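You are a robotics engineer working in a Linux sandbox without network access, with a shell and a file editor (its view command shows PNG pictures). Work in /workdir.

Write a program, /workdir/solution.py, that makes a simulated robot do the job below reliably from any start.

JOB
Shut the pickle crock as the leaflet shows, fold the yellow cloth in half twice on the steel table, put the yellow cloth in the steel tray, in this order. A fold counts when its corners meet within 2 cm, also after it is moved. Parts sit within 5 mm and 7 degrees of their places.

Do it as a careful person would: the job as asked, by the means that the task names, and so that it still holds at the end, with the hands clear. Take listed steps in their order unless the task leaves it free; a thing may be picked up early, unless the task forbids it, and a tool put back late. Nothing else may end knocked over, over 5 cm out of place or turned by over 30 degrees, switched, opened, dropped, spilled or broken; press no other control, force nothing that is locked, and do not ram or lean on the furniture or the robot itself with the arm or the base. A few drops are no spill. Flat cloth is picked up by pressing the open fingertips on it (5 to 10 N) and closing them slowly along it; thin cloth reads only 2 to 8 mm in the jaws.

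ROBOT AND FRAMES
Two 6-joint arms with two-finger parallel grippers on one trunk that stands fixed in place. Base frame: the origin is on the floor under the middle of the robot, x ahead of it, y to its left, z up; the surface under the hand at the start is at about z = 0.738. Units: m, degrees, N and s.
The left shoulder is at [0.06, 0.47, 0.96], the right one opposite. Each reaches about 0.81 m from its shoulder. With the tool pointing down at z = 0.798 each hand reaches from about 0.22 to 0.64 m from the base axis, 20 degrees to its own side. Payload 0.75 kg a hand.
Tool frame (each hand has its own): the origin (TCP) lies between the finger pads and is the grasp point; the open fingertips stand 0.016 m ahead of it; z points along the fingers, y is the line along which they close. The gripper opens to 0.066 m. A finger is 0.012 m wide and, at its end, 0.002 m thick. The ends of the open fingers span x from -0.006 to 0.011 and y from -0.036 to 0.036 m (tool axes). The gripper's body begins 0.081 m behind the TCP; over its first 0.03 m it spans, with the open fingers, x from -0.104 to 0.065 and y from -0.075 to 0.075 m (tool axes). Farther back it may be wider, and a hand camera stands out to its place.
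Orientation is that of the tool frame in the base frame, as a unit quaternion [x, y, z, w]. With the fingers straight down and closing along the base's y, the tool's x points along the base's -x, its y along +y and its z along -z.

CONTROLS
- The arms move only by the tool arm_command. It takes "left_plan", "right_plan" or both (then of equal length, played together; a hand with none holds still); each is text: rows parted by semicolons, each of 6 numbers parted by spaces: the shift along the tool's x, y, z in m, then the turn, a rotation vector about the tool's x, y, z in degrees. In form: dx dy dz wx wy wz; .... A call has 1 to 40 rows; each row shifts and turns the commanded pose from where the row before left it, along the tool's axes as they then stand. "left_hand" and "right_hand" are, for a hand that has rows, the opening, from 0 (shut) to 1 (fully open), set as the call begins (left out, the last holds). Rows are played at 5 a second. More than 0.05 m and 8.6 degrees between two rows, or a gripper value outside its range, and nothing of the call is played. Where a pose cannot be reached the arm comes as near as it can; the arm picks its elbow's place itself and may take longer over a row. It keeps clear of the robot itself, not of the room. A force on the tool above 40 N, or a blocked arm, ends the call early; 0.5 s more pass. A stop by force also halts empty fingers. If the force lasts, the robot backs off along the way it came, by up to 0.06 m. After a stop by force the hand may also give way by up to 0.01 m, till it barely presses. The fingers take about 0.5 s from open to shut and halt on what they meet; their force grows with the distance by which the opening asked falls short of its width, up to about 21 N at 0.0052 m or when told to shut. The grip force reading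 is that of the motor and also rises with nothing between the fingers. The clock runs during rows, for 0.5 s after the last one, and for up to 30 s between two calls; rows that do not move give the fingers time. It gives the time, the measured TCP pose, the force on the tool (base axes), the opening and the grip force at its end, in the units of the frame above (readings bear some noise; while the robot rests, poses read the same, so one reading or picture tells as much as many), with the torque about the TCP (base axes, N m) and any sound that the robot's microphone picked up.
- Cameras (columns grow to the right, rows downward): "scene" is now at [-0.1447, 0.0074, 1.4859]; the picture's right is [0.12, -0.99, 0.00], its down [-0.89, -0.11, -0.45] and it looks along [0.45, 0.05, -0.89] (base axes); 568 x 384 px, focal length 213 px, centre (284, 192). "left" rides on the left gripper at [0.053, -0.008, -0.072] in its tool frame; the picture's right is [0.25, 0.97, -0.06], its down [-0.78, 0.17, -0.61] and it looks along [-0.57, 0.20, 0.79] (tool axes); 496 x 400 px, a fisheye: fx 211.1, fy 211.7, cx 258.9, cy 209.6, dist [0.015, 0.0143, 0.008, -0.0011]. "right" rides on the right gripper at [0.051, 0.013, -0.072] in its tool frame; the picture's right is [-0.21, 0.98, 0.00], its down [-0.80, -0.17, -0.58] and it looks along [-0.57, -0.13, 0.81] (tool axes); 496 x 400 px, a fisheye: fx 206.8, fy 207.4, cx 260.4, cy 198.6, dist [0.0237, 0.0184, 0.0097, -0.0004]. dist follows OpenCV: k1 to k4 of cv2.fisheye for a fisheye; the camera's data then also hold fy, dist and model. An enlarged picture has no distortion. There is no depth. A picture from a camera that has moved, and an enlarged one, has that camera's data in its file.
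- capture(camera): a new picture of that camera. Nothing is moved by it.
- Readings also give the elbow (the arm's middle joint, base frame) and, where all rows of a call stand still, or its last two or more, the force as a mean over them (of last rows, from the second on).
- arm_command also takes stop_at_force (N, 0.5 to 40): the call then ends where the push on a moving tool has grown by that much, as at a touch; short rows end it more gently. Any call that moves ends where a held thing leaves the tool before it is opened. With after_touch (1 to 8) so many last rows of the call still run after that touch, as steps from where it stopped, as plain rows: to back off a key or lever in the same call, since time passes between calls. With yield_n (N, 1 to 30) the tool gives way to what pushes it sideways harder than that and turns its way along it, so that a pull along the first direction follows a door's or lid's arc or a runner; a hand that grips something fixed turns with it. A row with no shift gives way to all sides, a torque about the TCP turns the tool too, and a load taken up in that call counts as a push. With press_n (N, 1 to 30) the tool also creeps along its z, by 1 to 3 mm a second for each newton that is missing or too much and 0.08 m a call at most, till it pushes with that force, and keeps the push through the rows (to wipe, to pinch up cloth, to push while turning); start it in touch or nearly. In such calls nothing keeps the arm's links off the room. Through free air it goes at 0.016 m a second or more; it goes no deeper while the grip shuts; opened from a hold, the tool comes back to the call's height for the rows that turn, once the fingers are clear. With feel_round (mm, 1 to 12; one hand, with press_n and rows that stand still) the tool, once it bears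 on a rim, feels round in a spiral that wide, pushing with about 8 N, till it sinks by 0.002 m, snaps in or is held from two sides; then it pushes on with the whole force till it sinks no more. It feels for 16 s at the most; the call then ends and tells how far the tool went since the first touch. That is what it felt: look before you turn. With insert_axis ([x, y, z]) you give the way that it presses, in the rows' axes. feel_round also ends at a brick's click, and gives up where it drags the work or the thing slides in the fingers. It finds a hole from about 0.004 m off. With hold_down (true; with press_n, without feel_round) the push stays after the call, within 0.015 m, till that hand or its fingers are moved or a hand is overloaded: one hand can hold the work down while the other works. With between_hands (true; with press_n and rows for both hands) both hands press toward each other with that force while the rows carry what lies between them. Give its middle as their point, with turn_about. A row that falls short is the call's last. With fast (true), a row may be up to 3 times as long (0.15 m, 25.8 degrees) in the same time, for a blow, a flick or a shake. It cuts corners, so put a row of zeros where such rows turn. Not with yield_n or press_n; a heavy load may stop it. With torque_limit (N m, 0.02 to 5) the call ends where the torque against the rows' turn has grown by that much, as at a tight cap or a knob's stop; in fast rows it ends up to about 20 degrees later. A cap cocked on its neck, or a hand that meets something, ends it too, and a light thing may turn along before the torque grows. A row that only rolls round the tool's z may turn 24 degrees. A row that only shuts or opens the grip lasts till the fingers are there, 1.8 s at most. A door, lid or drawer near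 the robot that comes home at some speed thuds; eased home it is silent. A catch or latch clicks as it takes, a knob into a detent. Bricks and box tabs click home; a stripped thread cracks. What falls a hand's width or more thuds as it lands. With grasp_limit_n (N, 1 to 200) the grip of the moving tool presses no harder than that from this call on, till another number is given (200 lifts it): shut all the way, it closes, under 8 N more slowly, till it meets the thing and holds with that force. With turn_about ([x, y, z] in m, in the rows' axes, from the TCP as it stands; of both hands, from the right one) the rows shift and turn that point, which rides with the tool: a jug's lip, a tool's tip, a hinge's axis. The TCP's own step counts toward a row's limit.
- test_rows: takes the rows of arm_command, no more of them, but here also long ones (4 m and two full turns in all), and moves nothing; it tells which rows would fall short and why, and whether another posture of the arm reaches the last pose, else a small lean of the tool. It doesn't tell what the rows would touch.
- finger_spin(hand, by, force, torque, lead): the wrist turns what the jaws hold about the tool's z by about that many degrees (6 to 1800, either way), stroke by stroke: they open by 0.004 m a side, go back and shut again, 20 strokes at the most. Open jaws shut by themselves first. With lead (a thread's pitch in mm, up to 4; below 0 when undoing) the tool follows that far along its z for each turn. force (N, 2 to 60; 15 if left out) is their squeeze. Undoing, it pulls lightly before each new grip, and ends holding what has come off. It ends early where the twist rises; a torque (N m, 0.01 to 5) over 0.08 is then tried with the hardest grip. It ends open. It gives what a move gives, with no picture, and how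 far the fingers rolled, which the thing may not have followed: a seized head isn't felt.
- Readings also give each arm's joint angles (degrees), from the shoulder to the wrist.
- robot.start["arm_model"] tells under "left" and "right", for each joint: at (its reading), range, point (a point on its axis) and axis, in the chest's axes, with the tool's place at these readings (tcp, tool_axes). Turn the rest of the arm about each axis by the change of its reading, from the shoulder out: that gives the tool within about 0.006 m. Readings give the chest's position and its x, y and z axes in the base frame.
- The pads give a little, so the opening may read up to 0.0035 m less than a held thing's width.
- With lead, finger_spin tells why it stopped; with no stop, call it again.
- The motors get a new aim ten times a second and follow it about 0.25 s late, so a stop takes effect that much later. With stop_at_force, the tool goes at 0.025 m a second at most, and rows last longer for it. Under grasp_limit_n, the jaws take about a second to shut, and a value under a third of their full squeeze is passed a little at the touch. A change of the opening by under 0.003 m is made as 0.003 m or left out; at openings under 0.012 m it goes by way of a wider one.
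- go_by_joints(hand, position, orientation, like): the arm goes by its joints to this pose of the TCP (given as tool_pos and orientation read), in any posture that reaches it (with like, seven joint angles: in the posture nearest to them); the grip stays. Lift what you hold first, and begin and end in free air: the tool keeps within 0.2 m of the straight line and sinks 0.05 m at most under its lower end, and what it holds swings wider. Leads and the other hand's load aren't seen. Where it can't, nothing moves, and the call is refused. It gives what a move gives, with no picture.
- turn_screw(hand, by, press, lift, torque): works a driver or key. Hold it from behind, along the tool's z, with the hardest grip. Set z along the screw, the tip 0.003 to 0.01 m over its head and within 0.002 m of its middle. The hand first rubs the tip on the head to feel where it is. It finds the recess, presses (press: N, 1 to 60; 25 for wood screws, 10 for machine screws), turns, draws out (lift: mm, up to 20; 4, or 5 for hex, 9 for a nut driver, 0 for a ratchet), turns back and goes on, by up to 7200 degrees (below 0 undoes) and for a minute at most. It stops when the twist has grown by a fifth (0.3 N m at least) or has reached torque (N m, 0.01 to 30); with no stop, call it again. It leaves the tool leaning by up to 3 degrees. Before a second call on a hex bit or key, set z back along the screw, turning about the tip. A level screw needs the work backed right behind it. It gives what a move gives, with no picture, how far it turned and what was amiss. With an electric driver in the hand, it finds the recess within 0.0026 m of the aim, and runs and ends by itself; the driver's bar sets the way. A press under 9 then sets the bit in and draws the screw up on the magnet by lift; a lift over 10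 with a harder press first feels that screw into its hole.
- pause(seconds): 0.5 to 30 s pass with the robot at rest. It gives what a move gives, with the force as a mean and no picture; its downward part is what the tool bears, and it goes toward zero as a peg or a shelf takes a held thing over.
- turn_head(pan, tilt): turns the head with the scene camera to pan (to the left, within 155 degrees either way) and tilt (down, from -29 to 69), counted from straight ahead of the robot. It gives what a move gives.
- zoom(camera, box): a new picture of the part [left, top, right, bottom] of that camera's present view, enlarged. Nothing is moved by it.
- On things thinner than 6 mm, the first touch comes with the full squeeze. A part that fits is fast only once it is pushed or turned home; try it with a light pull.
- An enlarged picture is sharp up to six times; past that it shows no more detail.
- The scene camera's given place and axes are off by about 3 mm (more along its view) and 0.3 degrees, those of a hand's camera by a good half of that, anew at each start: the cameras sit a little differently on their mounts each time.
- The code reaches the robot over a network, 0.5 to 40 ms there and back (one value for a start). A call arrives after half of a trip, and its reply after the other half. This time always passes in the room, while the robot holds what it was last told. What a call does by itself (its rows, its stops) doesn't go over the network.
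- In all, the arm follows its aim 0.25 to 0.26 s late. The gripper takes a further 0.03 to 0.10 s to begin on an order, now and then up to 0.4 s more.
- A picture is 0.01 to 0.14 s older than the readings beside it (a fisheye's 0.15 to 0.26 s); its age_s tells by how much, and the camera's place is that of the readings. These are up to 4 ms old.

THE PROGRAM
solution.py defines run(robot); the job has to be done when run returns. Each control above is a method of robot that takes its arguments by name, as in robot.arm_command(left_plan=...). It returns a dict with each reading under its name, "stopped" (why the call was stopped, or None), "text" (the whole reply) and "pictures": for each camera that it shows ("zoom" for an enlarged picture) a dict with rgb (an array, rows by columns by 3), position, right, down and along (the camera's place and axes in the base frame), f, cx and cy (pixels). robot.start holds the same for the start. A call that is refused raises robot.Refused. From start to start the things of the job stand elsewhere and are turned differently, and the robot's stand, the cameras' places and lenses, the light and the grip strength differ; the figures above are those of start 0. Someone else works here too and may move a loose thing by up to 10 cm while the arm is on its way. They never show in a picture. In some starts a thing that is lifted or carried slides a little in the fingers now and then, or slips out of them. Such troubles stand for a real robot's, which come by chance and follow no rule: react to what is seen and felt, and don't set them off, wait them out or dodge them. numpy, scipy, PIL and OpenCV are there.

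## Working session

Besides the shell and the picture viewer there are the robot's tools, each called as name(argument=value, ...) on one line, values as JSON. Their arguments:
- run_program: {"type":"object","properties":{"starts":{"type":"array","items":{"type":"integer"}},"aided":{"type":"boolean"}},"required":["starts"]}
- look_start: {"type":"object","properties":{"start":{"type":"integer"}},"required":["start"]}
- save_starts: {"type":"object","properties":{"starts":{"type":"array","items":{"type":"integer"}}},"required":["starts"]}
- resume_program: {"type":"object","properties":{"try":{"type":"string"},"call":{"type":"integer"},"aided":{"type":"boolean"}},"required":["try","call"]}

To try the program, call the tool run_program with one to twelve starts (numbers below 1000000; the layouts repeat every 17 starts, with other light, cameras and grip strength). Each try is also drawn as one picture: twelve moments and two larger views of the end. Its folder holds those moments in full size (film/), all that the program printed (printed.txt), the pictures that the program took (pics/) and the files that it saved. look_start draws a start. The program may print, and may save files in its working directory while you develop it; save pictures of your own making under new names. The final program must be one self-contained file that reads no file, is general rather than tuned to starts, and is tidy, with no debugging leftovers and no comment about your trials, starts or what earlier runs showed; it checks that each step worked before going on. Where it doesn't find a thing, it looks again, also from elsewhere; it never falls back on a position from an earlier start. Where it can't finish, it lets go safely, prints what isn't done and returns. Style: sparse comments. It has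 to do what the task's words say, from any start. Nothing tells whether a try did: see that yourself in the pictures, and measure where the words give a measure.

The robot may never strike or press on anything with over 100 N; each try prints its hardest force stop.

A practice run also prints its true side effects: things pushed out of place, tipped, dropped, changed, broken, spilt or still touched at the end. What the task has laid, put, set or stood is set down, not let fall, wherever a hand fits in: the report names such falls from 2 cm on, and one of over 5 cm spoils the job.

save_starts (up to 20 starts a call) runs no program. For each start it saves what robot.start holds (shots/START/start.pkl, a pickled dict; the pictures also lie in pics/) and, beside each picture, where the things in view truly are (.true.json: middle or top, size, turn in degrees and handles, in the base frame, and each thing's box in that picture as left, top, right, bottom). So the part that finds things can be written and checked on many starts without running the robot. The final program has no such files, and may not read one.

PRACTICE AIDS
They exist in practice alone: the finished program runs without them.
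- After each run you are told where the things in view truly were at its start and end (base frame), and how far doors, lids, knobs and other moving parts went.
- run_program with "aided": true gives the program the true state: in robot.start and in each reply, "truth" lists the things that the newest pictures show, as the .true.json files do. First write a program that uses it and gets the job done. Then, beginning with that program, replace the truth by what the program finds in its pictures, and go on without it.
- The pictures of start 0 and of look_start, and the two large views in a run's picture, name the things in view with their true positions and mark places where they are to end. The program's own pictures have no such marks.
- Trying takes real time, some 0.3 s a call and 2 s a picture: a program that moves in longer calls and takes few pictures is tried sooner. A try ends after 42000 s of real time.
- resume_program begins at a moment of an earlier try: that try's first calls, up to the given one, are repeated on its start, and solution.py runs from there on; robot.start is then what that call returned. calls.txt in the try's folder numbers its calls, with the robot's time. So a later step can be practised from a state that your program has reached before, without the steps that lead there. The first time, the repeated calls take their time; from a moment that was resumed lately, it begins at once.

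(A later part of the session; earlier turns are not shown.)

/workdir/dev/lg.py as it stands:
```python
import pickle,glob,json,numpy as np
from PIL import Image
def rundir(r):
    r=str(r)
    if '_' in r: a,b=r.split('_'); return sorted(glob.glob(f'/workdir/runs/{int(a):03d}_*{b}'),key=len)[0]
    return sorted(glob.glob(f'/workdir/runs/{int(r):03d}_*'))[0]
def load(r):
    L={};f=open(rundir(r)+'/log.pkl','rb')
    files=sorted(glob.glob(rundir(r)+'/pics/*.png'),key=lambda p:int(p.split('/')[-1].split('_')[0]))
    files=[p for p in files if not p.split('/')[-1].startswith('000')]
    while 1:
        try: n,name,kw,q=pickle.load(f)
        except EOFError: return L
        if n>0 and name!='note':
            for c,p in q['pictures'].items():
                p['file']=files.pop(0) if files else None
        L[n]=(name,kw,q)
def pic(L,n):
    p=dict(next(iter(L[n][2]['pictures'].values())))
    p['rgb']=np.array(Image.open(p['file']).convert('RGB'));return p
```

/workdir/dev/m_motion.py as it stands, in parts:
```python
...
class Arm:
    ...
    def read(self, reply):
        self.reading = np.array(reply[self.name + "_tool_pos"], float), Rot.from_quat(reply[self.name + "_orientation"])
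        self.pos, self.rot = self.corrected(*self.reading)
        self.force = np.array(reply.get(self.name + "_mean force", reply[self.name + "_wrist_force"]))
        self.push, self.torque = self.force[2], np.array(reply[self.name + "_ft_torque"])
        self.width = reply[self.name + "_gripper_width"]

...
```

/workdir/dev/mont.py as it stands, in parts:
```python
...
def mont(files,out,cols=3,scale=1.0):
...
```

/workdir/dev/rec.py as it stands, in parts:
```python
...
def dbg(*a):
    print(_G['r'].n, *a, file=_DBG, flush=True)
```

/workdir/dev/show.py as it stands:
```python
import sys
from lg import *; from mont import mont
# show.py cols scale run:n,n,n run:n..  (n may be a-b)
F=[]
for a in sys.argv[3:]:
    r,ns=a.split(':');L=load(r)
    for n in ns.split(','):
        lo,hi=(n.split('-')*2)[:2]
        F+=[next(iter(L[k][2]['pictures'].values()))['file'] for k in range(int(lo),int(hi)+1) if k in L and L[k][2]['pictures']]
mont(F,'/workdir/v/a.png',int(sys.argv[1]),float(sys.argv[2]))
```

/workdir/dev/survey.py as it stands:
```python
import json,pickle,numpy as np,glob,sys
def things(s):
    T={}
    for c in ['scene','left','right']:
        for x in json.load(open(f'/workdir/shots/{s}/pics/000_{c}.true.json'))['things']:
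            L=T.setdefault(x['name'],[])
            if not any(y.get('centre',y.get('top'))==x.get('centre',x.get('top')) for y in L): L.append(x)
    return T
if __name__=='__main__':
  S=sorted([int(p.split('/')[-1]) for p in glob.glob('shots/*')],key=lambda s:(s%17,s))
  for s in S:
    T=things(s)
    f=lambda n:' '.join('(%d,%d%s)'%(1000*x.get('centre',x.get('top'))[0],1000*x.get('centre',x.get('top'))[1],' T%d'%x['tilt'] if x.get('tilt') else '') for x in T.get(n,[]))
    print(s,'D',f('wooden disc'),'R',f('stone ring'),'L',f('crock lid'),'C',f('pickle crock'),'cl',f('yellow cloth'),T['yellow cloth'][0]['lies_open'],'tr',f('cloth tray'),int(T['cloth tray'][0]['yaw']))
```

run_program(starts=[0,3,5,10,11,12], aided=true)

```text
start 0: the program ran to its end; ended at 154 s after 104 calls; force stops 0; side effects: none; picture: runs/039_start0/film.png
truly, at the start (base frame, m): wooden disc middle [0.398, 0.345, 0.767], turned -89.0 degrees; stone ring middle [0.528, 0.217, 0.755], turned -78.0 degrees; stone ring middle [0.599, 0.233, 0.752], turned -84.0 degrees; crock lid middle [0.32, 0.242, 0.767], turned -89.0 degrees; yellow cloth middle [0.428, -0.04, 0.739], its own corners [[0.29, 0.163, 0.739], [0.27, -0.233, 0.743], [0.568, -0.244, 0.739], [0.584, 0.153, 0.739]], 100% lying open; steel table top [0.585, -0.041, 0.738], turned -89.0 degrees; cloth tray top [0.464, -0.397, 0.742], turned -103.0 degrees; crock work board middle [0.423, 0.291, 0.742], turned -89.0 degrees; pickle crock middle [0.525, 0.335, 0.796], turned -89.0 degrees
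truly, at the end (base frame, m): wooden disc middle [0.398, 0.345, 0.767], turned -89.0 degrees; stone ring middle [0.528, 0.217, 0.755], turned -78.0 degrees; stone ring middle [0.599, 0.233, 0.752], turned -84.0 degrees; crock lid middle [0.32, 0.242, 0.767], turned -89.0 degrees; yellow cloth middle [0.404, 0.003, 0.744], its own corners [[0.498, 0.078, 0.74], [0.48, 0.079, 0.759], [0.472, 0.073, 0.75], [0.502, 0.075, 0.739]], 27% lying open; steel table top [0.585, -0.041, 0.738], turned -89.0 degrees; cloth tray top [0.464, -0.397, 0.742], turned -103.0 degrees; steel tray middle [0.464, -0.397, 0.749], turned -103.0 degrees; pickle crock middle [0.525, 0.335, 0.796], turned -89.0 degrees; crock work board middle [0.423, 0.291, 0.742], turned -89.0 degrees

start 3: the program ran to its end; ended at 333 s after 213 calls; force stops 0; side effects: none; picture: runs/039_start3/film.png
truly, at the start (base frame, m): wooden disc middle [0.399, 0.475, 0.763], turned 176.0 degrees; stone ring middle [0.506, 0.306, 0.751], turned -91.0 degrees; stone ring middle [0.57, 0.29, 0.751], turned -165.0 degrees; crock lid middle [0.355, 0.323, 0.763], turned -85.0 degrees; yellow cloth middle [0.515, 0.042, 0.735], its own corners [[0.351, 0.224, 0.735], [0.387, -0.171, 0.739], [0.683, -0.141, 0.735], [0.644, 0.254, 0.736]], 100% lying open; steel table top [0.637, 0.058, 0.735], turned -85.0 degrees; cloth tray top [0.548, -0.275, 0.739], turned -81.0 degrees; crock work board middle [0.454, 0.379, 0.739], turned -85.0 degrees; pickle crock middle [0.553, 0.429, 0.792], turned -85.0 degrees; steel tray middle [0.548, -0.275, 0.746], turned -81.0 degrees
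truly, at the end (base frame, m): wooden disc middle [0.399, 0.475, 0.763], turned 176.0 degrees; stone ring middle [0.506, 0.306, 0.751], turned -91.0 degrees; stone ring middle [0.57, 0.29, 0.751], turned -165.0 degrees; crock lid middle [0.355, 0.323, 0.763], turned -85.0 degrees; yellow cloth middle [0.419, -0.002, 0.731], its own corners [[0.612, 0.069, 0.737], [0.27, 0.074, 0.697], [0.274, 0.049, 0.684], [0.608, 0.066, 0.735]], 45% lying open; steel table top [0.637, 0.058, 0.735], turned -85.0 degrees; cloth tray top [0.548, -0.275, 0.739], turned -81.0 degrees; pickle crock middle [0.553, 0.429, 0.792], turned -85.0 degrees; crock work board middle [0.454, 0.379, 0.739], turned -85.0 degrees

start 5: the program ran to its end; ended at 159 s after 108 calls; force stops 0; side effects: none; picture: runs/039_start5/film.png
truly, at the start (base frame, m): wooden disc middle [0.353, 0.369, 0.775], turned -75.0 degrees; stone ring middle [0.469, 0.216, 0.763], turned -86.0 degrees; stone ring middle [0.568, 0.213, 0.763], turned -21.0 degrees; crock lid middle [0.326, 0.231, 0.775], turned -86.0 degrees; yellow cloth middle [0.465, -0.062, 0.747], its own corners [[0.312, 0.13, 0.747], [0.324, -0.267, 0.751], [0.622, -0.254, 0.747], [0.606, 0.143, 0.748]], 100% lying open; steel table top [0.605, -0.038, 0.746], turned -86.0 degrees; cloth tray top [0.458, -0.4, 0.75], turned -92.0 degrees; crock work board middle [0.426, 0.285, 0.75], turned -86.0 degrees; pickle crock middle [0.526, 0.334, 0.804], turned -86.0 degrees; pickle crock leaflet middle [0.733, -0.114, 0.879], turned -83.0 degrees
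truly, at the end (base frame, m): wooden disc middle [0.353, 0.369, 0.775], turned -75.0 degrees; stone ring middle [0.469, 0.216, 0.763], turned -86.0 degrees; stone ring middle [0.568, 0.213, 0.763], turned -21.0 degrees; crock lid middle [0.326, 0.231, 0.775], turned -86.0 degrees; yellow cloth middle [0.412, -0.02, 0.753], its own corners [[0.487, 0.071, 0.749], [0.468, 0.081, 0.762], [0.453, 0.075, 0.769], [0.483, 0.073, 0.747]], 26% lying open; steel table top [0.605, -0.038, 0.746], turned -86.0 degrees; cloth tray top [0.458, -0.4, 0.75], turned -92.0 degrees; steel tray middle [0.458, -0.4, 0.757], turned -92.0 degrees; pickle crock middle [0.526, 0.334, 0.804], turned -86.0 degrees; crock work board middle [0.426, 0.285, 0.75], turned -86.0 degrees

start 10: the program ran to its end; ended at 209 s after 127 calls; force stops 0; side effects: none; picture: runs/039_start10/film.png
truly, at the start (base frame, m): wooden disc middle [0.352, 0.491, 0.768], turned -148.0 degrees; stone ring middle [0.457, 0.341, 0.756], turned -83.0 degrees; stone ring middle [0.591, 0.335, 0.755], turned -127.0 degrees; crock lid middle [0.313, 0.35, 0.768], turned -83.0 degrees; yellow cloth middle [0.447, 0.067, 0.74], its own corners [[0.281, 0.248, 0.74], [0.319, -0.146, 0.744], [0.615, -0.114, 0.74], [0.574, 0.281, 0.741]], 100% lying open; steel table top [0.603, 0.094, 0.74], turned -83.0 degrees; cloth tray top [0.457, -0.294, 0.743], turned -89.0 degrees; pickle crock middle [0.508, 0.462, 0.797], turned -83.0 degrees; crock work board middle [0.411, 0.408, 0.743], turned -83.0 degrees; steel tray middle [0.457, -0.294, 0.75], turned -89.0 degrees
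truly, at the end (base frame, m): wooden disc middle [0.352, 0.491, 0.768], turned -148.0 degrees; stone ring middle [0.457, 0.341, 0.756], turned -83.0 degrees; stone ring middle [0.591, 0.335, 0.755], turned -127.0 degrees; crock lid middle [0.313, 0.35, 0.768], turned -83.0 degrees; yellow cloth middle [0.433, 0.041, 0.742], its own corners [[0.632, 0.102, 0.742], [0.244, 0.099, 0.769], [0.246, 0.097, 0.74], [0.626, 0.118, 0.74]], 50% lying open; steel table top [0.603, 0.094, 0.74], turned -83.0 degrees; steel tray middle [0.457, -0.294, 0.75], turned -89.0 degrees; crock work board middle [0.411, 0.408, 0.743], turned -83.0 degrees; pickle crock middle [0.508, 0.462, 0.797], turned -83.0 degrees

start 11: the program ran to its end; ended at 156 s after 104 calls; force stops 0; side effects: none; picture: runs/039_start11/film.png
truly, at the start (base frame, m): wooden disc middle [0.419, 0.402, 0.776], turned -52.0 degrees; stone ring middle [0.464, 0.201, 0.764], turned -52.0 degrees; stone ring middle [0.698, 0.21, 0.756], turned 47.0 degrees; crock lid middle [0.37, 0.258, 0.776], turned -94.0 degrees; yellow cloth middle [0.448, -0.043, 0.749], its own corners [[0.315, 0.163, 0.749], [0.285, -0.232, 0.752], [0.582, -0.251, 0.749], [0.609, 0.146, 0.749]], 100% lying open; steel table top [0.607, -0.048, 0.748], turned -94.0 degrees; cloth tray top [0.466, -0.378, 0.752], turned -105.0 degrees; steel tray middle [0.466, -0.378, 0.759], turned -105.0 degrees; crock work board middle [0.477, 0.297, 0.752], turned -94.0 degrees
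truly, at the end (base frame, m): wooden disc middle [0.419, 0.402, 0.776], turned -52.0 degrees; stone ring middle [0.464, 0.201, 0.764], turned -52.0 degrees; stone ring middle [0.698, 0.21, 0.756], turned 47.0 degrees; crock lid middle [0.37, 0.258, 0.776], turned -94.0 degrees; yellow cloth middle [0.412, -0.023, 0.752], its own corners [[0.512, 0.043, 0.75], [0.502, 0.034, 0.772], [0.492, 0.03, 0.762], [0.516, 0.04, 0.749]], 27% lying open; steel table top [0.607, -0.048, 0.748], turned -94.0 degrees; cloth tray top [0.466, -0.378, 0.752], turned -105.0 degrees; steel tray middle [0.466, -0.378, 0.759], turned -105.0 degrees; crock work board middle [0.477, 0.297, 0.752], turned -94.0 degrees; pickle crock middle [0.583, 0.332, 0.805], turned -94.0 degrees

start 12: the program ran to its end; ended at 180 s after 116 calls; force stops 0; side effects: none; picture: runs/039_start12/film.png
truly, at the start (base frame, m): wooden disc middle [0.475, 0.447, 0.778], turned -96.0 degrees; stone ring middle [0.501, 0.3, 0.766], turned -44.0 degrees; stone ring middle [0.732, 0.301, 0.758], turned 173.0 degrees; crock lid middle [0.385, 0.355, 0.778], turned -96.0 degrees; yellow cloth middle [0.446, 0.055, 0.75], its own corners [[0.313, 0.261, 0.75], [0.285, -0.135, 0.754], [0.582, -0.153, 0.75], [0.607, 0.244, 0.751]], 100% lying open; steel table top [0.61, 0.04, 0.75], turned -96.0 degrees; cloth tray top [0.449, -0.284, 0.754], turned -106.0 degrees; crock work board middle [0.493, 0.39, 0.754], turned -96.0 degrees; steel tray middle [0.449, -0.284, 0.761], turned -106.0 degrees; pickle crock middle [0.6, 0.421, 0.807], turned -96.0 degrees
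truly, at the end (base frame, m): wooden disc middle [0.475, 0.447, 0.778], turned -96.0 degrees; stone ring middle [0.501, 0.3, 0.766], turned -44.0 degrees; stone ring middle [0.732, 0.301, 0.758], turned 173.0 degrees; crock lid middle [0.385, 0.355, 0.778], turned -96.0 degrees; yellow cloth middle [0.44, 0.033, 0.752], its own corners [[0.633, 0.102, 0.751], [0.25, 0.103, 0.763], [0.253, 0.099, 0.761], [0.639, 0.098, 0.75]], 50% lying open; steel table top [0.61, 0.04, 0.75], turned -96.0 degrees; steel tray middle [0.449, -0.284, 0.761], turned -106.0 degrees; crock work board middle [0.493, 0.39, 0.754], turned -96.0 degrees
```

```bash
cd /workdir/dev; EX='calib\|look\|pinch\|hang\|slid' ./dd 39 0 3 5 10 11 12
```

```text
== 0
48 FOLD1 [7 4] [4 2] [2 8 1 1] 0.51
83 pre [ 1 -4] [3.  5.1] held [-5 20  3] [ 2 -5 -2]
85 drag T [260  54 177] [526  75   2] [531  70   1] [258  70 178] [256  75 180] [3.  5.1]
87 top T [315  53 172] [526  75   2] [531  70   1] [313  69 172] [311  74 174] [3.  5.1]
90 over T [486  53  11] [528  76   2] [532  72   1] [483  67  10] [480  72  13] [3.  5.1]
96 open T [470  55   5] [496  78   2] [500  75   1] [448  71   4] [472  79  22] [43.5 43.5]
99 swept T [520  51  14] [497  77   2] [501  74   1] [471  72  13] [480  79  21] [43.7 43.7]
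104 FOLD2 [ 4 -3] [-26  -5] [-18   1] [ 2 21 12  1] 0.27
== 3
91 FOLD1 [ 2 -7] [21 -6] [2 2 0 0] 0.51
124 pre [ -8 -20] [3.8 3.5] held [-11  21   4] [  7 -23 -11]
145 pre [ -1 -26] [4.6 2.8] held [-19  32   9] [ 13 -21 -13]
167 pre [ -4 -28] [3.2 2.1] held [-11  29  18] [  6 -22 -24]
189 pre [ 15 -26] [2.4 1.8] held [ -8  40 -19] [  5 -61 -49]
194 drag T [261  57 176] [613  71   2] [609  67   0] [274  50 -52] [271  75 -39] [40.3 39.9]
196 top T [315  56 170] [613  71   2] [609  67   0] [274  50 -52] [271  75 -39] [40.3 39.9]
199 over T [565  49  16] [615  69   2] [611  66   0] [271  51 -50] [268  76 -37] [40.3 39.9]
205 open T [566  51  17] [612  71   2] [608  68   0] [274  51 -51] [270  76 -38] [44.1 43.7]
208 swept T [601  48  22] [612  71   2] [608  68   0] [274  51 -51] [270  76 -38] [44.4 43.7]
213 FOLD2 [-4 -3] [-338  -20] [-342    5] [  2 -38 -51   0] 0.45
== 5
51 FOLD1 [6 2] [4 0] [2 8 1 1] 0.51
87 pre [ 0 -4] [4.9 1.9] held [-9 22  4] [ 2 -4 -9]
89 drag T [261  52 177] [484  74   3] [478  79   1] [255  70 172] [253  73 182] [4.9 1.9]
91 top T [317  53 172] [484  74   3] [478  79   1] [310  70 166] [308  73 176] [4.9 1.9]
94 over T [440  57  12] [484  73   4] [479  76   1] [433  73   4] [428  75  15] [4.9 1.9]
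100 open T [440  57   9] [484  75   4] [480  77   1] [433  77  23] [450  83  24] [44.1 44.1]
103 swept T [475  57  13] [484  75   3] [480  78   1] [454  79  22] [461  85  17] [44.1 44.1]
108 FOLD2 [-4  2] [-34   4] [-19  10] [ 3 16 23  1] 0.26
== 10
68 FOLD1 [-26  -9] [  7 -11] [3 8 1 2] 0.52
98 pre [-11  -6] [2.1 2.5] held [-2 -9 19] [-36  12 -52]
121 pre [-7  3] [9.7 2.3] held [-8 17 30] [  6   7 -32]
127 STOP ["left hand out of reach, approached as far as the arm can: row 6 (row 6: the arm would meet the robot's body; short by 0.005 m and 0.0 degrees)"]
== 11
53 FOLD1 [5 3] [2 1] [1 7 1 1] 0.51
83 pre [ 1 -2] [3.2 4. ] held [-1 11  2] [ 1 -4 -1]
85 drag T [264  57 174] [522  56   1] [526  53   1] [263  65 175] [262  68 176] [3.2 4. ]
87 top T [317  56 172] [522  56   1] [526  53   1] [316  63 172] [316  67 174] [3.2 4. ]
90 over T [480  37  13] [533  52   3] [537  49   1] [479  43  14] [478  46  15] [3.2 4. ]
96 open T [468  41   8] [511  50   2] [514  46   1] [463  43  29] [474  43  37] [43.6 43.6]
99 swept T [516  36  16] [514  50   2] [518  47   1] [496  37  12] [504  40  24] [43.8 43.8]
104 FOLD2 [ 4 -3] [-20 -13] [-10  -9] [ 2 24 14  1] 0.27
== 12
49 FOLD1 [7 5] [3 2] [1 7 0 0] 0.51
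84 STOP stopped in row 6 (right hand): the held thing left the tool; the commanded pose is now the measured one
85 pre [ 1 -2] [2.9 0. ] held [-8 21  4] [-1 -6  0]
105 STOP stopped in row 1 (right hand): the held thing left the tool; the commanded pose is now the measured one
108 pre [-2  2] [2.9 0. ] held [-7 21  3] [-2 -5  6]
116 STOP ["left hand out of reach, approached as far as the arm can: row 2 (row 2: the arm would meet the robot's body; short by 0.007 m and 0.0 degrees)"]
```

```bash
cd /workdir/dev; python show.py 4 0.7 39_start0:89,95,98,104 39_start5:93,99,102,108 39_start11:89,95,98,104
```

```text
(no output)
```

View /workdir/v/a.png

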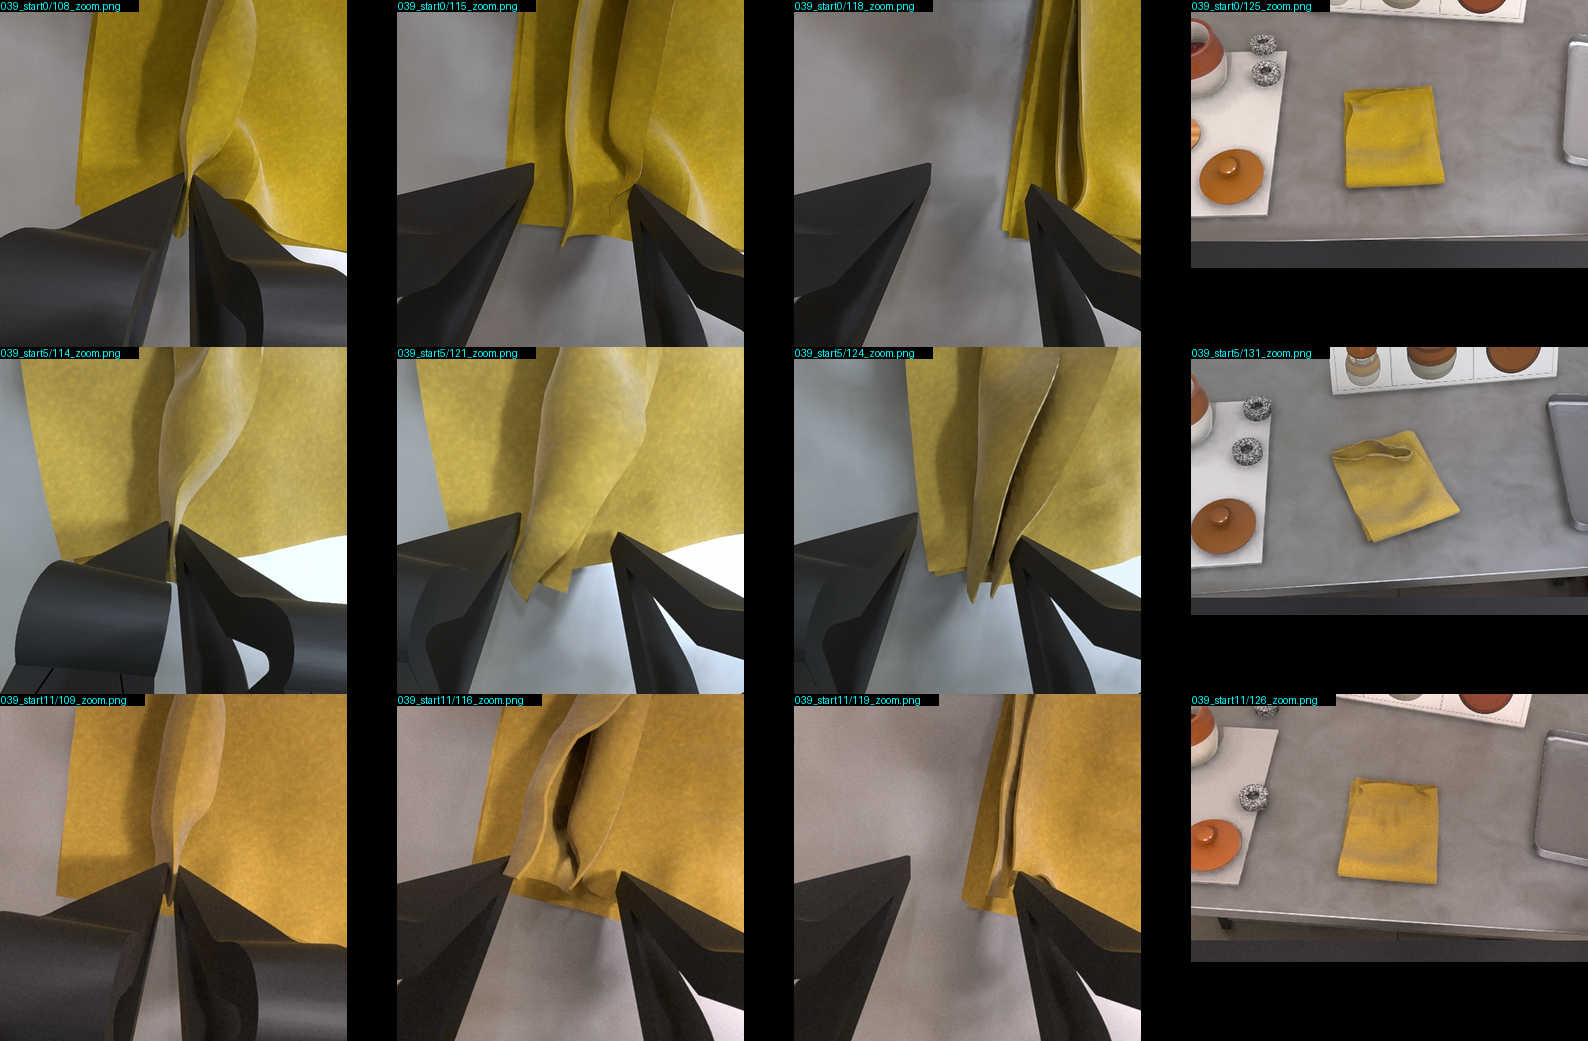

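```bash
cd /workdir/dev; EX='calib\|slid\|pre\|drag\|top\|over\|open\|swept' ./dd 39 3 10 12 | head -50; python show.py 4 0.7 39_start12:66,85,108 39_start10:68
```

```text
== 3
25 look [517.6  45.8] [299.3 395.8] 5.8 0.85
39 pinch left 3.8 right 3.8
40 pinched [ -2.9 -12.3] [257.8 385.1] 0.62 true [-130 -131  117  119]
45 look [514.4  43.4] [291.4 393.4] 5.1 0.89
57 pinch left 8.4 right 2.4
58 pinched [  5.6 -17.4] [256.3 386.1] 0.59 true [-125 -131  107  131]
63 look [511.7  44. ] [289.9 393.6] 4.2 0.88
80 pinch left 3.2 right 4.2
81 pinched [-5.5 -1.3] [260.5 395. ] 0.54 true [-131 -128  117  128]
84 hang 0.08 dx [ 3 -2  9  5] z [41 46 62 37] w [2.4 2.1]
91 look [435.8  43.1] [152.7 396.7] 1.8 0.86
91 FOLD1 [ 2 -7] [21 -6] [2 2 0 0] 0.51
105 look [519.   24.6] [394. 148.] 3.1 0.84
122 pinch left 7.0 right 3.8
143 pinch left 4.9 right 5.9
165 pinch left 10.5 right 2.4
187 pinch left 3.2 right 6.6
213 look [425.1   3.3] [369.9 144.5] -1.2 0.89
213 FOLD2 [-4 -3] [-338  -20] [-342    5] [  2 -38 -51   0] 0.45
== 10
25 look [457.1  70.1] [300.7 397.3] 6.4 0.86
38 pinch left 2.1 right 2.1
39 pinched [12.8  1.1] [262.2 396.2] 0.57 true [-119 -138  125  127]
44 look [456.4  69.8] [294.  398.9] 6.6 0.88
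57 pinch left 2.1 right 2.1
58 pinched [8.4 1.8] [258.  395.1] 0.62 true [-117 -138  126  123]
61 hang 0.08 dx [  1 -10   9   2] z [79 36 38 41] w [2.1 2.1]
68 look [411.6  72.8] [150.7 401.7] 1.2 0.94
68 FOLD1 [-26  -9] [  7 -11] [3 8 1 2] 0.52
82 look [499.5  32.5] [394.  148.9] -2.2 0.81
96 pinch left 2.0 right 2.9
119 pinch left 10.1 right 2.9
127 STOP ["left hand out of reach, approached as far as the arm can: row 6 (row 6: the arm would meet the robot's body; short by 0.005 m and 0.0 degrees)"]
== 12
25 look [449.3  56. ] [301. 400.] -3.0 0.87
38 pinch left 2.0 right 2.0
39 pinched [-6.9  2.3] [271.  389.7] 0.49 true [-138 -135  123  123]
42 hang 0.08 dx [ -6 -20 -12  -3] z [47 41 40 48] w [2. 2.]
49 look [402.8  56.3] [154.9 398.7] 0.3 0.97
49 FOLD1 [7 5] [3 2] [1 7 0 0] 0.51
64 look [486.5  27.1] [394.  151.9] 2.3 0.89
83 pinch left 5.5 right 5.2
106 pinch left 6.7 right 0.0
116 STOP ["left hand out of reach, approached as far as the arm can: row 2 (row 2: the arm would meet the robot's body; short by 0.007 m and 0.0 degrees)"]
```

View /workdir/v/a.png

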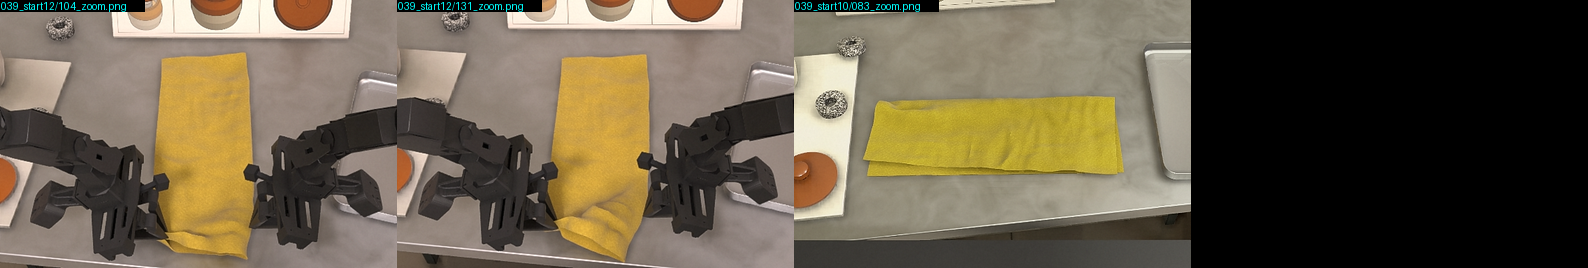

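```bash
cd /workdir/dev; cat > a21.py <<'E'
import sys,re,glob
from lg import *; from mont import mont
F=[]
for s in sys.argv[2:]:
    r=f'{sys.argv[1]}_start{s}';L=load(r);lines=open(glob.glob(f'/workdir/runs/0{r}/dbg.txt')[0]).read().split('\n')
    for a,b in zip(lines,lines[1:]):
        if ' pinch ' in a and 'pinched' not in b and 'grasp' not in b:
            n=int(a.split()[0]);print(s,a,'|',b[:70])
            F+=[next(iter(L[k][2]['pictures'].values()))['file'] for k in (n+1,n+2)]
mont(F,'/workdir/v/a.png',6,.55)
E
python a21.py 38 0 3 5 6 12 14
```

```text
0 77 pinch left 3.8 right 12.4 | 81 pre [ 0 -6] [ 3.5 12.4] held [-9 20  5] [ 6 -9  4]
3 109 pinch left 8.8 right 0.0 | 112 STOP stopped in row 6 (right hand): the held thing left the tool; 
3 135 pinch left 3.2 right 3.8 | 139 pre [ 1 -7] [3.2 3.5] held [-6 14 -4] [ 2 -1  5]
5 83 pinch left 8.7 right 9.1 | 87 pre [ 1 -2] [4.2 9.1] held [-14  15   4] [11 -4  4]
6 83 pinch left 3.1 right 3.7 | 87 pre [-2 -4] [3.1 3.7] held [-2 19  3] [ 2 -3 -1]
12 80 pinch left 7.5 right 9.9 | 84 pre [-5 -5] [1.7 8.7] held [-8 19  4] [-17 -14 -32]
12 103 pinch left 8.7 right 11.3 | 107 pre [ 1 -1] [ 7. 11.] held [-12  23  13] [  2   1 -13]
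14 85 pinch left 2.5 right 6.0 | 89 pre [-2 -3] [2.5 4.7] held [-9 18  7] [ 0 -3 -3]
```

View /workdir/v/a.png

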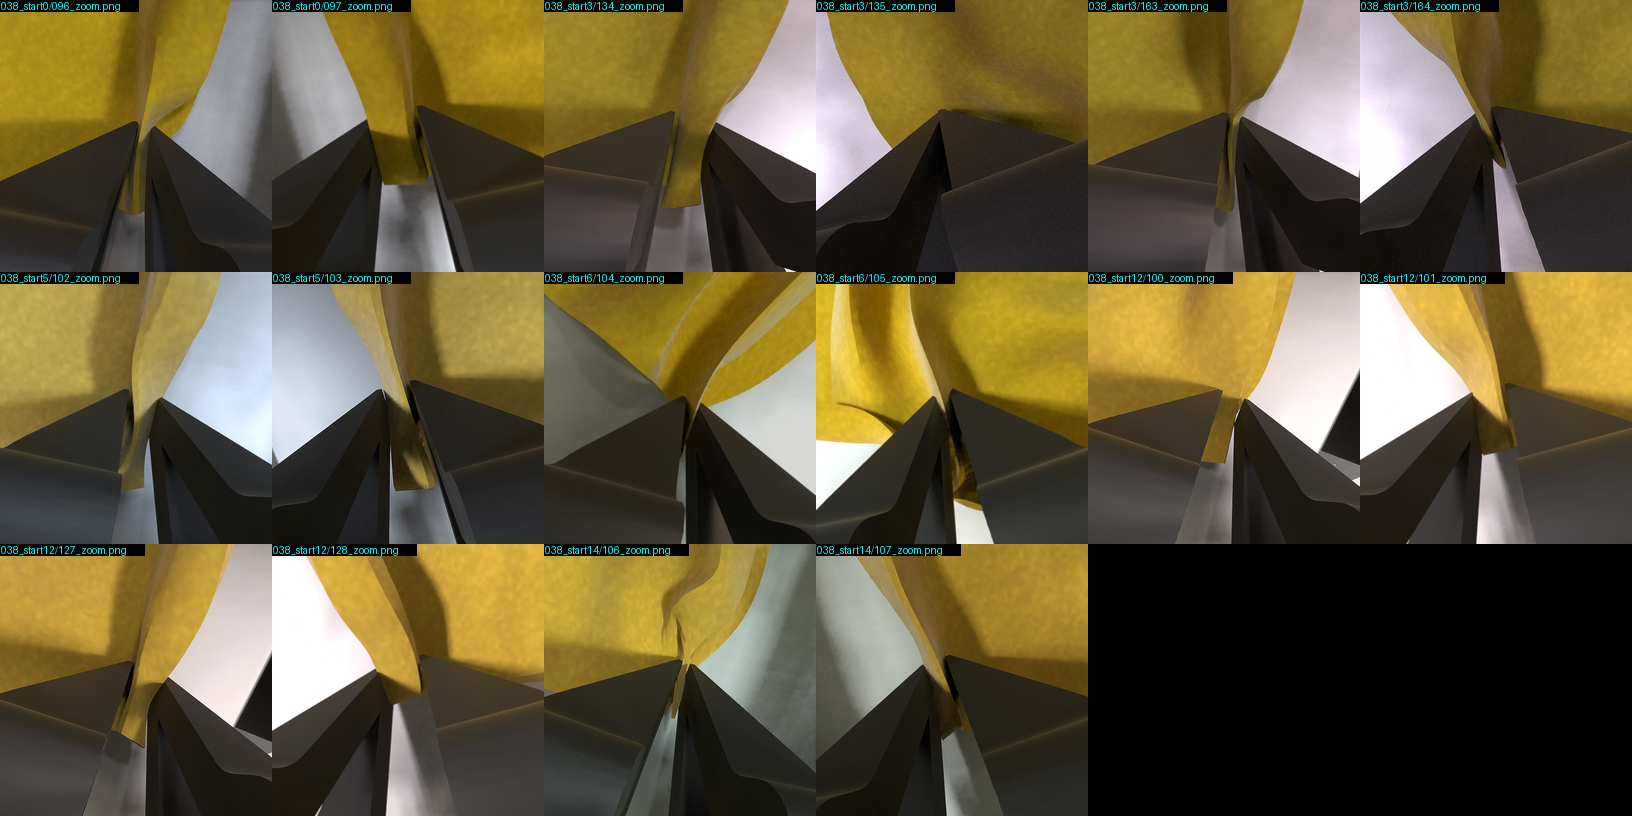

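```bash
cd /workdir/dev; cat lg.py | head -30; cat > a22.py <<'E'
import sys,numpy as np
from lg import *
from scipy.spatial.transform import Rotation as R
np.set_printoptions(precision=1,suppress=True,linewidth=200)
L=load(sys.argv[1]);h=sys.argv[2]
for k in range(int(sys.argv[3]),int(sys.argv[4])+1):
    n,kw,r=L[k]
    if n!='arm_command' or h+'_plan' not in kw: continue
    rot=R.from_quat(r[h+'_orientation']);y=rot.apply([0,1,0]);y=y*np.sign(y[0]);ax=np.cross(y,[0,0,1])
    print(k,np.array(r[h+'_tool_pos'])*1000,'roll %.1f'%np.degrees(y[2]),'F',np.array(r.get(h+'_mean force',r[h+'_wrist_force'])),'T %.2f'%(np.array(r[h+'_ft_torque'])@ax),'w %.1f'%(r[h+'_gripper_width']*1000))
E
python a22.py 38_start3 right 96 109; echo; python a22.py 39_start12 right 72 84; echo; python a22.py 39_start0 right 68 79;  echo; python a22.py 39_start0 left 68 79
```

```text
import pickle,glob,json,numpy as np
from PIL import Image
def rundir(r):
    r=str(r)
    if '_' in r: a,b=r.split('_'); return sorted(glob.glob(f'/workdir/runs/{int(a):03d}_*{b}'),key=len)[0]
    return sorted(glob.glob(f'/workdir/runs/{int(r):03d}_*'))[0]
def load(r):
    L={};f=open(rundir(r)+'/log.pkl','rb')
    files=sorted(glob.glob(rundir(r)+'/pics/*.png'),key=lambda p:int(p.split('/')[-1].split('_')[0]))
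    files=[p for p in files if not p.split('/')[-1].startswith('000')]
    while 1:
        try: n,name,kw,q=pickle.load(f)
        except EOFError: return L
        if n>0 and name!='note':
            for c,p in q['pictures'].items():
                p['file']=files.pop(0) if files else None
        L[n]=(name,kw,q)
def pic(L,n):
    p=dict(next(iter(L[n][2]['pictures'].values())))
    p['rgb']=np.array(Image.open(p['file']).convert('RGB'));return p
96 [363.9 -51.2 758.1] roll 3.6 F [-2.7 -2.5  2.3] T -0.03 w 44.1
97 [364.5 -50.7 754.7] roll 3.5 F [-3.3 -3.3  2.2] T 0.01 w 44.1
98 [365.8 -48.3 753.9] roll 3.8 F [-2.8 -3.5  5.3] T -0.13 w 44.1
99 [366.2 -47.1 753.5] roll 4.0 F [ 0.2 -0.7 10.9] T -0.20 w 44.1
100 [366.4 -47.1 753.3] roll 3.9 F [-0.6 -1.3 14.7] T -0.35 w 44.1
101 [366.2 -47.2 753.3] roll 3.7 F [-0.5 -0.6 15.2] T -0.33 w 43.7
102 [366.1 -47.2 753.2] roll 3.4 F [-1.1 -0.5 13.8] T -0.23 w 43.7
103 [366.2 -47.1 753.2] roll 3.4 F [-0.9 -0.7 14.6] T -0.32 w 43.7
104 [366.1 -47.2 753.2] roll 3.3 F [-0.6 -0.  13.8] T -0.23 w 43.7
105 [366.  -47.1 753. ] roll 2.8 F [-0.2 -0.7 13.1] T -0.20 w 43.7
106 [366.2 -46.9 753. ] roll 2.8 F [-1.2 -1.8 14.5] T -0.22 w 43.7
107 [366.2 -46.9 753. ] roll 2.8 F [-1.  -2.1 14.7] T -0.23 w 43.7
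108 [362.9 -45.7 752.4] roll 2.1 F [-2.4 -1.8 15.3] T -0.11 w 0.0
109 [362.9 -45.7 752.4] roll 2.3 F [-1.9 -0.8 14.2] T -0.15 w 0.0

72 [312.9 -35.  772.6] roll 3.5 F [-1.3 -1.2 15.1] T -0.36 w 43.8
73 [313.  -34.6 772.2] roll 2.9 F [ 0.2 -0.5 14.7] T -0.23 w 43.8
74 [313.1 -34.5 772.2] roll 2.8 F [ 1.2  2.1 13.8] T -0.32 w 43.8
75 [313.2 -34.6 772.1] roll 2.7 F [ 1.3  2.  14.4] T -0.31 w 43.8
76 [313.2 -34.5 772.1] roll 2.7 F [ 1.2  1.4 17. ] T -0.41 w 43.8
77 [313.3 -34.5 772. ] roll 2.6 F [ 1.1  0.9 17.7] T -0.44 w 43.8
78 [312.8 -35.4 772. ] roll 2.1 F [ 0.4  0.8 18. ] T -0.33 w 43.8
79 [312.7 -35.5 772.1] roll 2.2 F [-0.7 -0.5 16.7] T -0.28 w 43.8
80 [312.7 -35.8 771.9] roll 1.8 F [-0.5  0.1 17.6] T -0.29 w 43.8
81 [312.3 -36.5 771.6] roll 1.2 F [-0.8 -0.6 16.8] T -0.33 w 43.8
82 [307.6 -34.2 771.2] roll 1.4 F [-2.7 -1.1 19.2] T -0.09 w 5.2
83 [307.6 -34.2 771.2] roll 1.4 F [-2.9 -1.  18.5] T -0.10 w 5.2
84 [309.2 -40.7 784.6] roll -0.1 F [ 0.8 -0.8  0.1] T -0.05 w 0.0

68 [274.9 -80.1 758.1] roll 0.1 F [-2.2 -3.7  5.2] T -0.15 w 44.3
69 [275.4 -79.9 758.1] roll 0.1 F [-3.6 -8.6 19.9] T -0.43 w 44.6
70 [275.4 -80.2 757.9] roll 0.2 F [-4.8 -7.5 14.8] T -0.30 w 44.6
71 [275.4 -79.9 757.7] roll -0.2 F [-3.7 -8.1 15.5] T -0.33 w 44.6
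72 [275.4 -79.9 757.7] roll -0.2 F [-3.4 -7.5 15.2] T -0.30 w 44.6
73 [275.3 -80.  757.6] roll -0.4 F [-3.1 -6.3 14.5] T -0.20 w 44.3
74 [275.4 -80.  757.6] roll -0.4 F [-2.8 -5.8 14.4] T -0.19 w 44.3
75 [275.4 -80.  757.6] roll -0.6 F [-2.7 -5.9 13.9] T -0.15 w 44.3
76 [275.4 -80.  757.6] roll -0.6 F [-3.2 -5.7 13.8] T -0.16 w 44.3
77 [275.6 -80.  757.5] roll -1.0 F [-2.6 -5.4 13.2] T 0.13 w 44.3
78 [275.6 -80.  757.5] roll -1.0 F [-2.5 -5.  13.2] T 0.18 w 44.3
79 [275.8 -79.8 757.5] roll -0.9 F [-3.2 -5.5 13.7] T -0.17 w 44.6

68 [279.   50.  756.6] roll 3.2 F [-1.7  2.7  2.9] T -0.03 w 44.3
69 [280.3  48.4 756.1] roll 3.5 F [-1.8  3.   6.3] T 0.03 w 44.0
70 [281.8  46.6 755.4] roll 4.2 F [-0.5  3.2 14.8] T -0.06 w 44.0
71 [281.4  46.3 755.8] roll 3.9 F [-1.6  1.4 10.7] T 0.31 w 44.3
72 [281.7  46.3 755.7] roll 3.7 F [-2.5  3.8 16.5] T 0.41 w 44.0
73 [282.3  45.1 755.4] roll 3.6 F [-0.6  1.4 15.6] T 0.30 w 44.0
74 [282.6  45.  755.3] roll 3.9 F [-1.1  2.8 16.4] T 0.09 w 44.0
```

```bash
cd /workdir/dev; EX='calib\|look\|pinch\|slid\|hang 0\|grasp\|rim\|FOLD1' ./dd 38 0 5 12; python show.py 5 0.6 38_start0:83,85,87,89,96 38_start5:89,91,93,95,102 38_start12:109,111,113,115,122
```

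```text
== 0
81 pre [ 0 -6] [ 3.5 12.4] held [-9 20  5] [ 6 -9  4]
83 hang T [ -9  51 375] [-19  80  14] [ 3 47  1] [ -9  63 385] [-15  73 380] [ 3.5 12.4]
85 down T [225  52 135] [-4 87  1] [-3 57  1] [220  61 142] [215  70 136] [ 3.5 12.4]
87 over T [42 47 26] [-23  83   4] [-48  37   1] [39 58 34] [33 68 31] [ 3.5 12.4]
89 open T [41 48 25] [-24  84   5] [-43  44   1] [40 64 31] [23 73 29] [39.4 40.5]
93 free T [ 27  64 113] [-24  84   5] [-43  44   1] [40 64 31] [23 73 28] [39.4 40.5]
96 FOLD2 [-19 -40] [ 64 -20] [ 47 -11] [ 5 28 31  1] 0.28
125 TRAY [-19 -80  -2] [ 58 -54   4] [ 40 -49   7]
== 5
87 pre [ 1 -2] [4.2 9.1] held [-14  15   4] [11 -4  4]
89 hang T [ -6  49 376] [-9 50 10] [-11  46   7] [ -8  61 384] [-20  66 379] [4.2 9.1]
91 down T [226  50 136] [14 49  1] [-12  43   2] [220  60 142] [211  64 134] [4.2 4.9]
93 over T [46 21 25] [14 52  1] [-13  49   7] [42 32 33] [31 36 28] [4.2 4.9]
95 open T [45 21 24] [12 53  1] [-13  50  10] [29 29 29] [20 38 37] [40.3 40.3]
99 free T [ 34  38 111] [12 53  1] [-15  50  12] [26 30 25] [12 39 27] [40.3 40.3]
102 FOLD2 [-27  -3] [ 14 -23] [  0 -14] [ 1 27 25 12] 0.27
134 TRAY [-5 -2  1] [ 25 -26  13] [ 15 -23  15]
== 12
84 pre [-5 -5] [1.7 8.7] held [-8 19  4] [-17 -14 -32]
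107 pre [ 1 -1] [ 7. 11.] held [-12  23  13] [  2   1 -13]
109 hang T [-12  52 373] [-25  87  11] [-24  82   5] [-21  76 373] [-23  76 387] [ 6.7 11. ]
111 down T [221  53 132] [-5 83  1] [-23  63   1] [211  76 128] [204  76 140] [ 6.1 10.4]
113 over T [30 51 24] [-26  74   1] [-41  51   1] [18 73 20] [17 74 36] [ 6.1 10.7]
115 open T [29 52 22] [-25  74   1] [-41  51   1] [-4 68  9] [ 0 72 31] [40.  39.7]
119 free T [ 16  67 113] [-25  74   1] [-41  51   1] [-5 68  8] [-5 72 19] [40.  39.7]
122 FOLD2 [-16 -23] [20 -6] [20 -2] [ 1 19  8  1] 0.27
153 TRAY [-18 -22   1] [ 16 -11   5] [ 17 -13  13]
```

View /workdir/v/a.png

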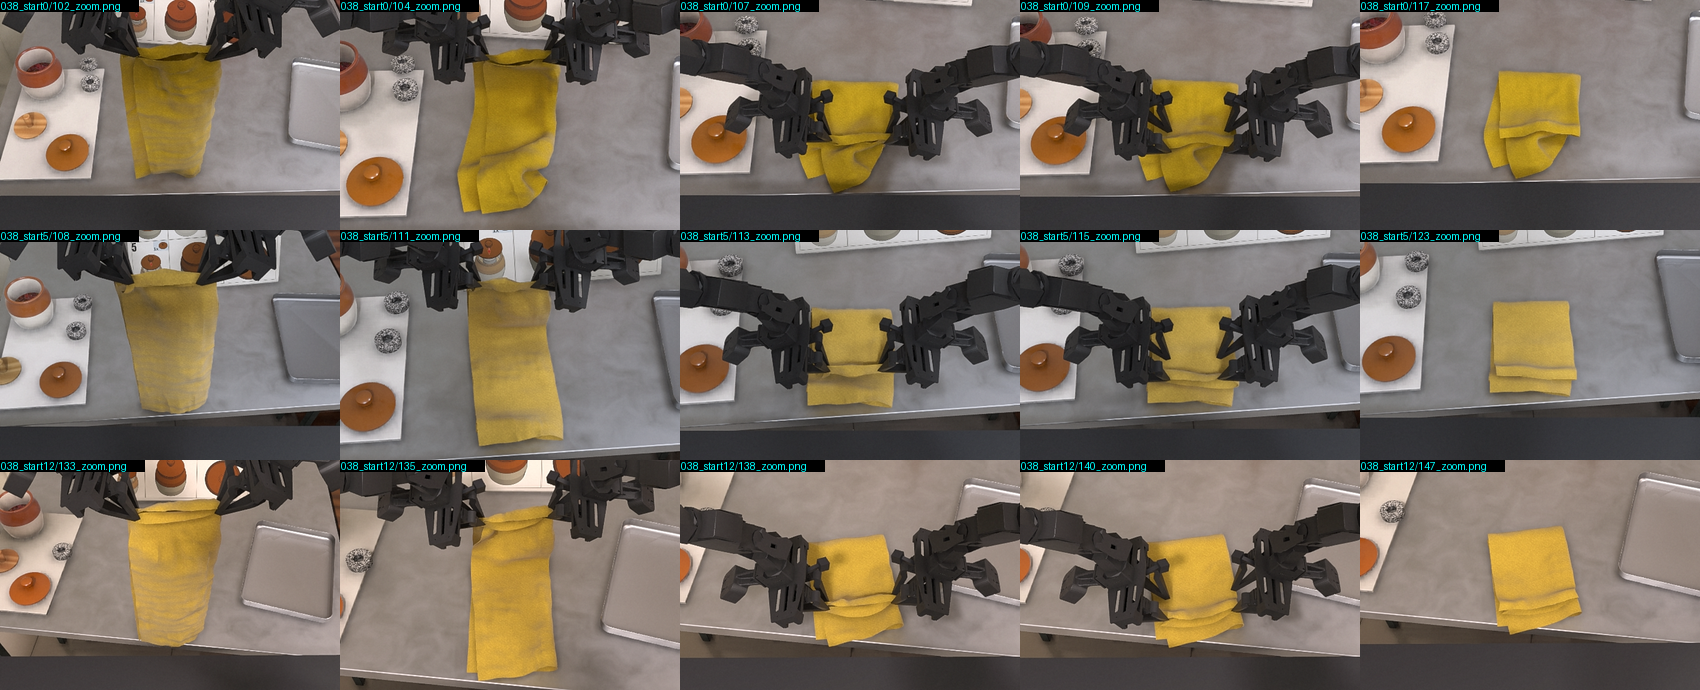

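```bash
cd /workdir/dev; cat env.py | head -60; cat lay.py; python - <<'E'
from env import *
T=things(2)
print(T['pickle crock leaflet'])
E
```

```text
import sys,os,time
from lg import *; from mont import mont; from survey import things
np.set_printoptions(precision=1,suppress=True,linewidth=200)
for _f in os.environ.get('MODS','m_motion m_vision m_scene').split():
    if os.path.exists(f'/workdir/dev/{_f}.py'): exec(compile(open(f'/workdir/dev/{_f}.py').read(),f'/workdir/dev/{_f}.py','exec'))
S10=[1,2,6,9,10,12,13,14,16,17,21,22]
def show(V,sets,scale=1):
    im=cv2.resize(V.rgb,None,fx=scale,fy=scale)
    for U,col in sets:
        for u in np.reshape(U,(-1,2)):
            if np.all(abs(u)<5000): cv2.circle(im,tuple((((u+.5)*scale-.5)*16).astype(int)),12,col,-1,cv2.LINE_AA,4)
    return im
def gray(a,lo,hi): return np.repeat((np.clip((a-lo)/(hi-lo),0,1)*255).astype(np.uint8)[...,None],3,2)
def dbg(*a): print(*a)
class Replay:
    """answers calls from a log, in order"""
    Refused=KeyError
    def __init__(s,r):
        s.L=load(r);s.n=0;s.start=dict(s.L[0][2]);s.start['pictures']={c:dict(p,rgb=np.array(Image.open(rundir(r)+f'/pics/000_{c}.png').convert('RGB'))) for c,p in s.start['pictures'].items()}
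    def __getattr__(s,name):
        def call(**kw):
            s.n+=1;nm,k,q=s.L[s.n];assert nm==name,(s.n,nm,name)
            return dict(q,pictures={c:pic(s.L,s.n) for c in q['pictures']})
        return call

if os.path.exists('/workdir/v/a.png'): os.remove('/workdir/v/a.png')
from survey import things
import numpy as np
for s in range(17):
    T=things(s)
    c=T['yellow cloth'][0]
    f=lambda n:' '.join('(%d,%d)'%tuple(1000*np.array(x.get('centre',x.get('top'))[:2])) for x in T.get(n,[]))
    print(s,str((np.array(c['own_corners'])[:,:2]*1000).astype(int).tolist()).replace(' ',''),'T',f('cloth tray'),int(T['cloth tray'][0]['yaw']),'C',f('pickle crock'),'B',f('crock work board'),int(T['crock work board'][0]['yaw']),'D',f('wooden disc'),'R',f('stone ring'),'L',f('crock lid'))Traceback (most recent call last):
  File "<stdin>", line 3, in <module>
KeyError: 'pickle crock leaflet'
```

```bash
cd /workdir/dev; python - <<'E'
from env import *
for s in range(17):
    for k in range(s,77,17):
        T=things(k)
        if 'pickle crock leaflet' in T:
            t=T['pickle crock leaflet'][0];print(s,{k:v for k,v in t.items() if k in('centre','size','yaw')});break
E
python show.py 5 0.6 39_start5:66-68 38_start6:62-70 
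```

```text
2 {'centre': [0.706, -0.128, 0.869], 'size': [0.42, 0.193, 0.265], 'yaw': -88.0}
5 {'centre': [0.733, -0.114, 0.879], 'size': [0.42, 0.193, 0.265], 'yaw': -83.0}
9 {'centre': [0.761, -0.095, 0.871], 'size': [0.42, 0.193, 0.265], 'yaw': -95.0}
14 {'centre': [0.743, -0.065, 0.866], 'size': [0.42, 0.193, 0.265], 'yaw': -84.0}
15 {'centre': [0.732, -0.032, 0.869], 'size': [0.42, 0.193, 0.265], 'yaw': -85.0}
```

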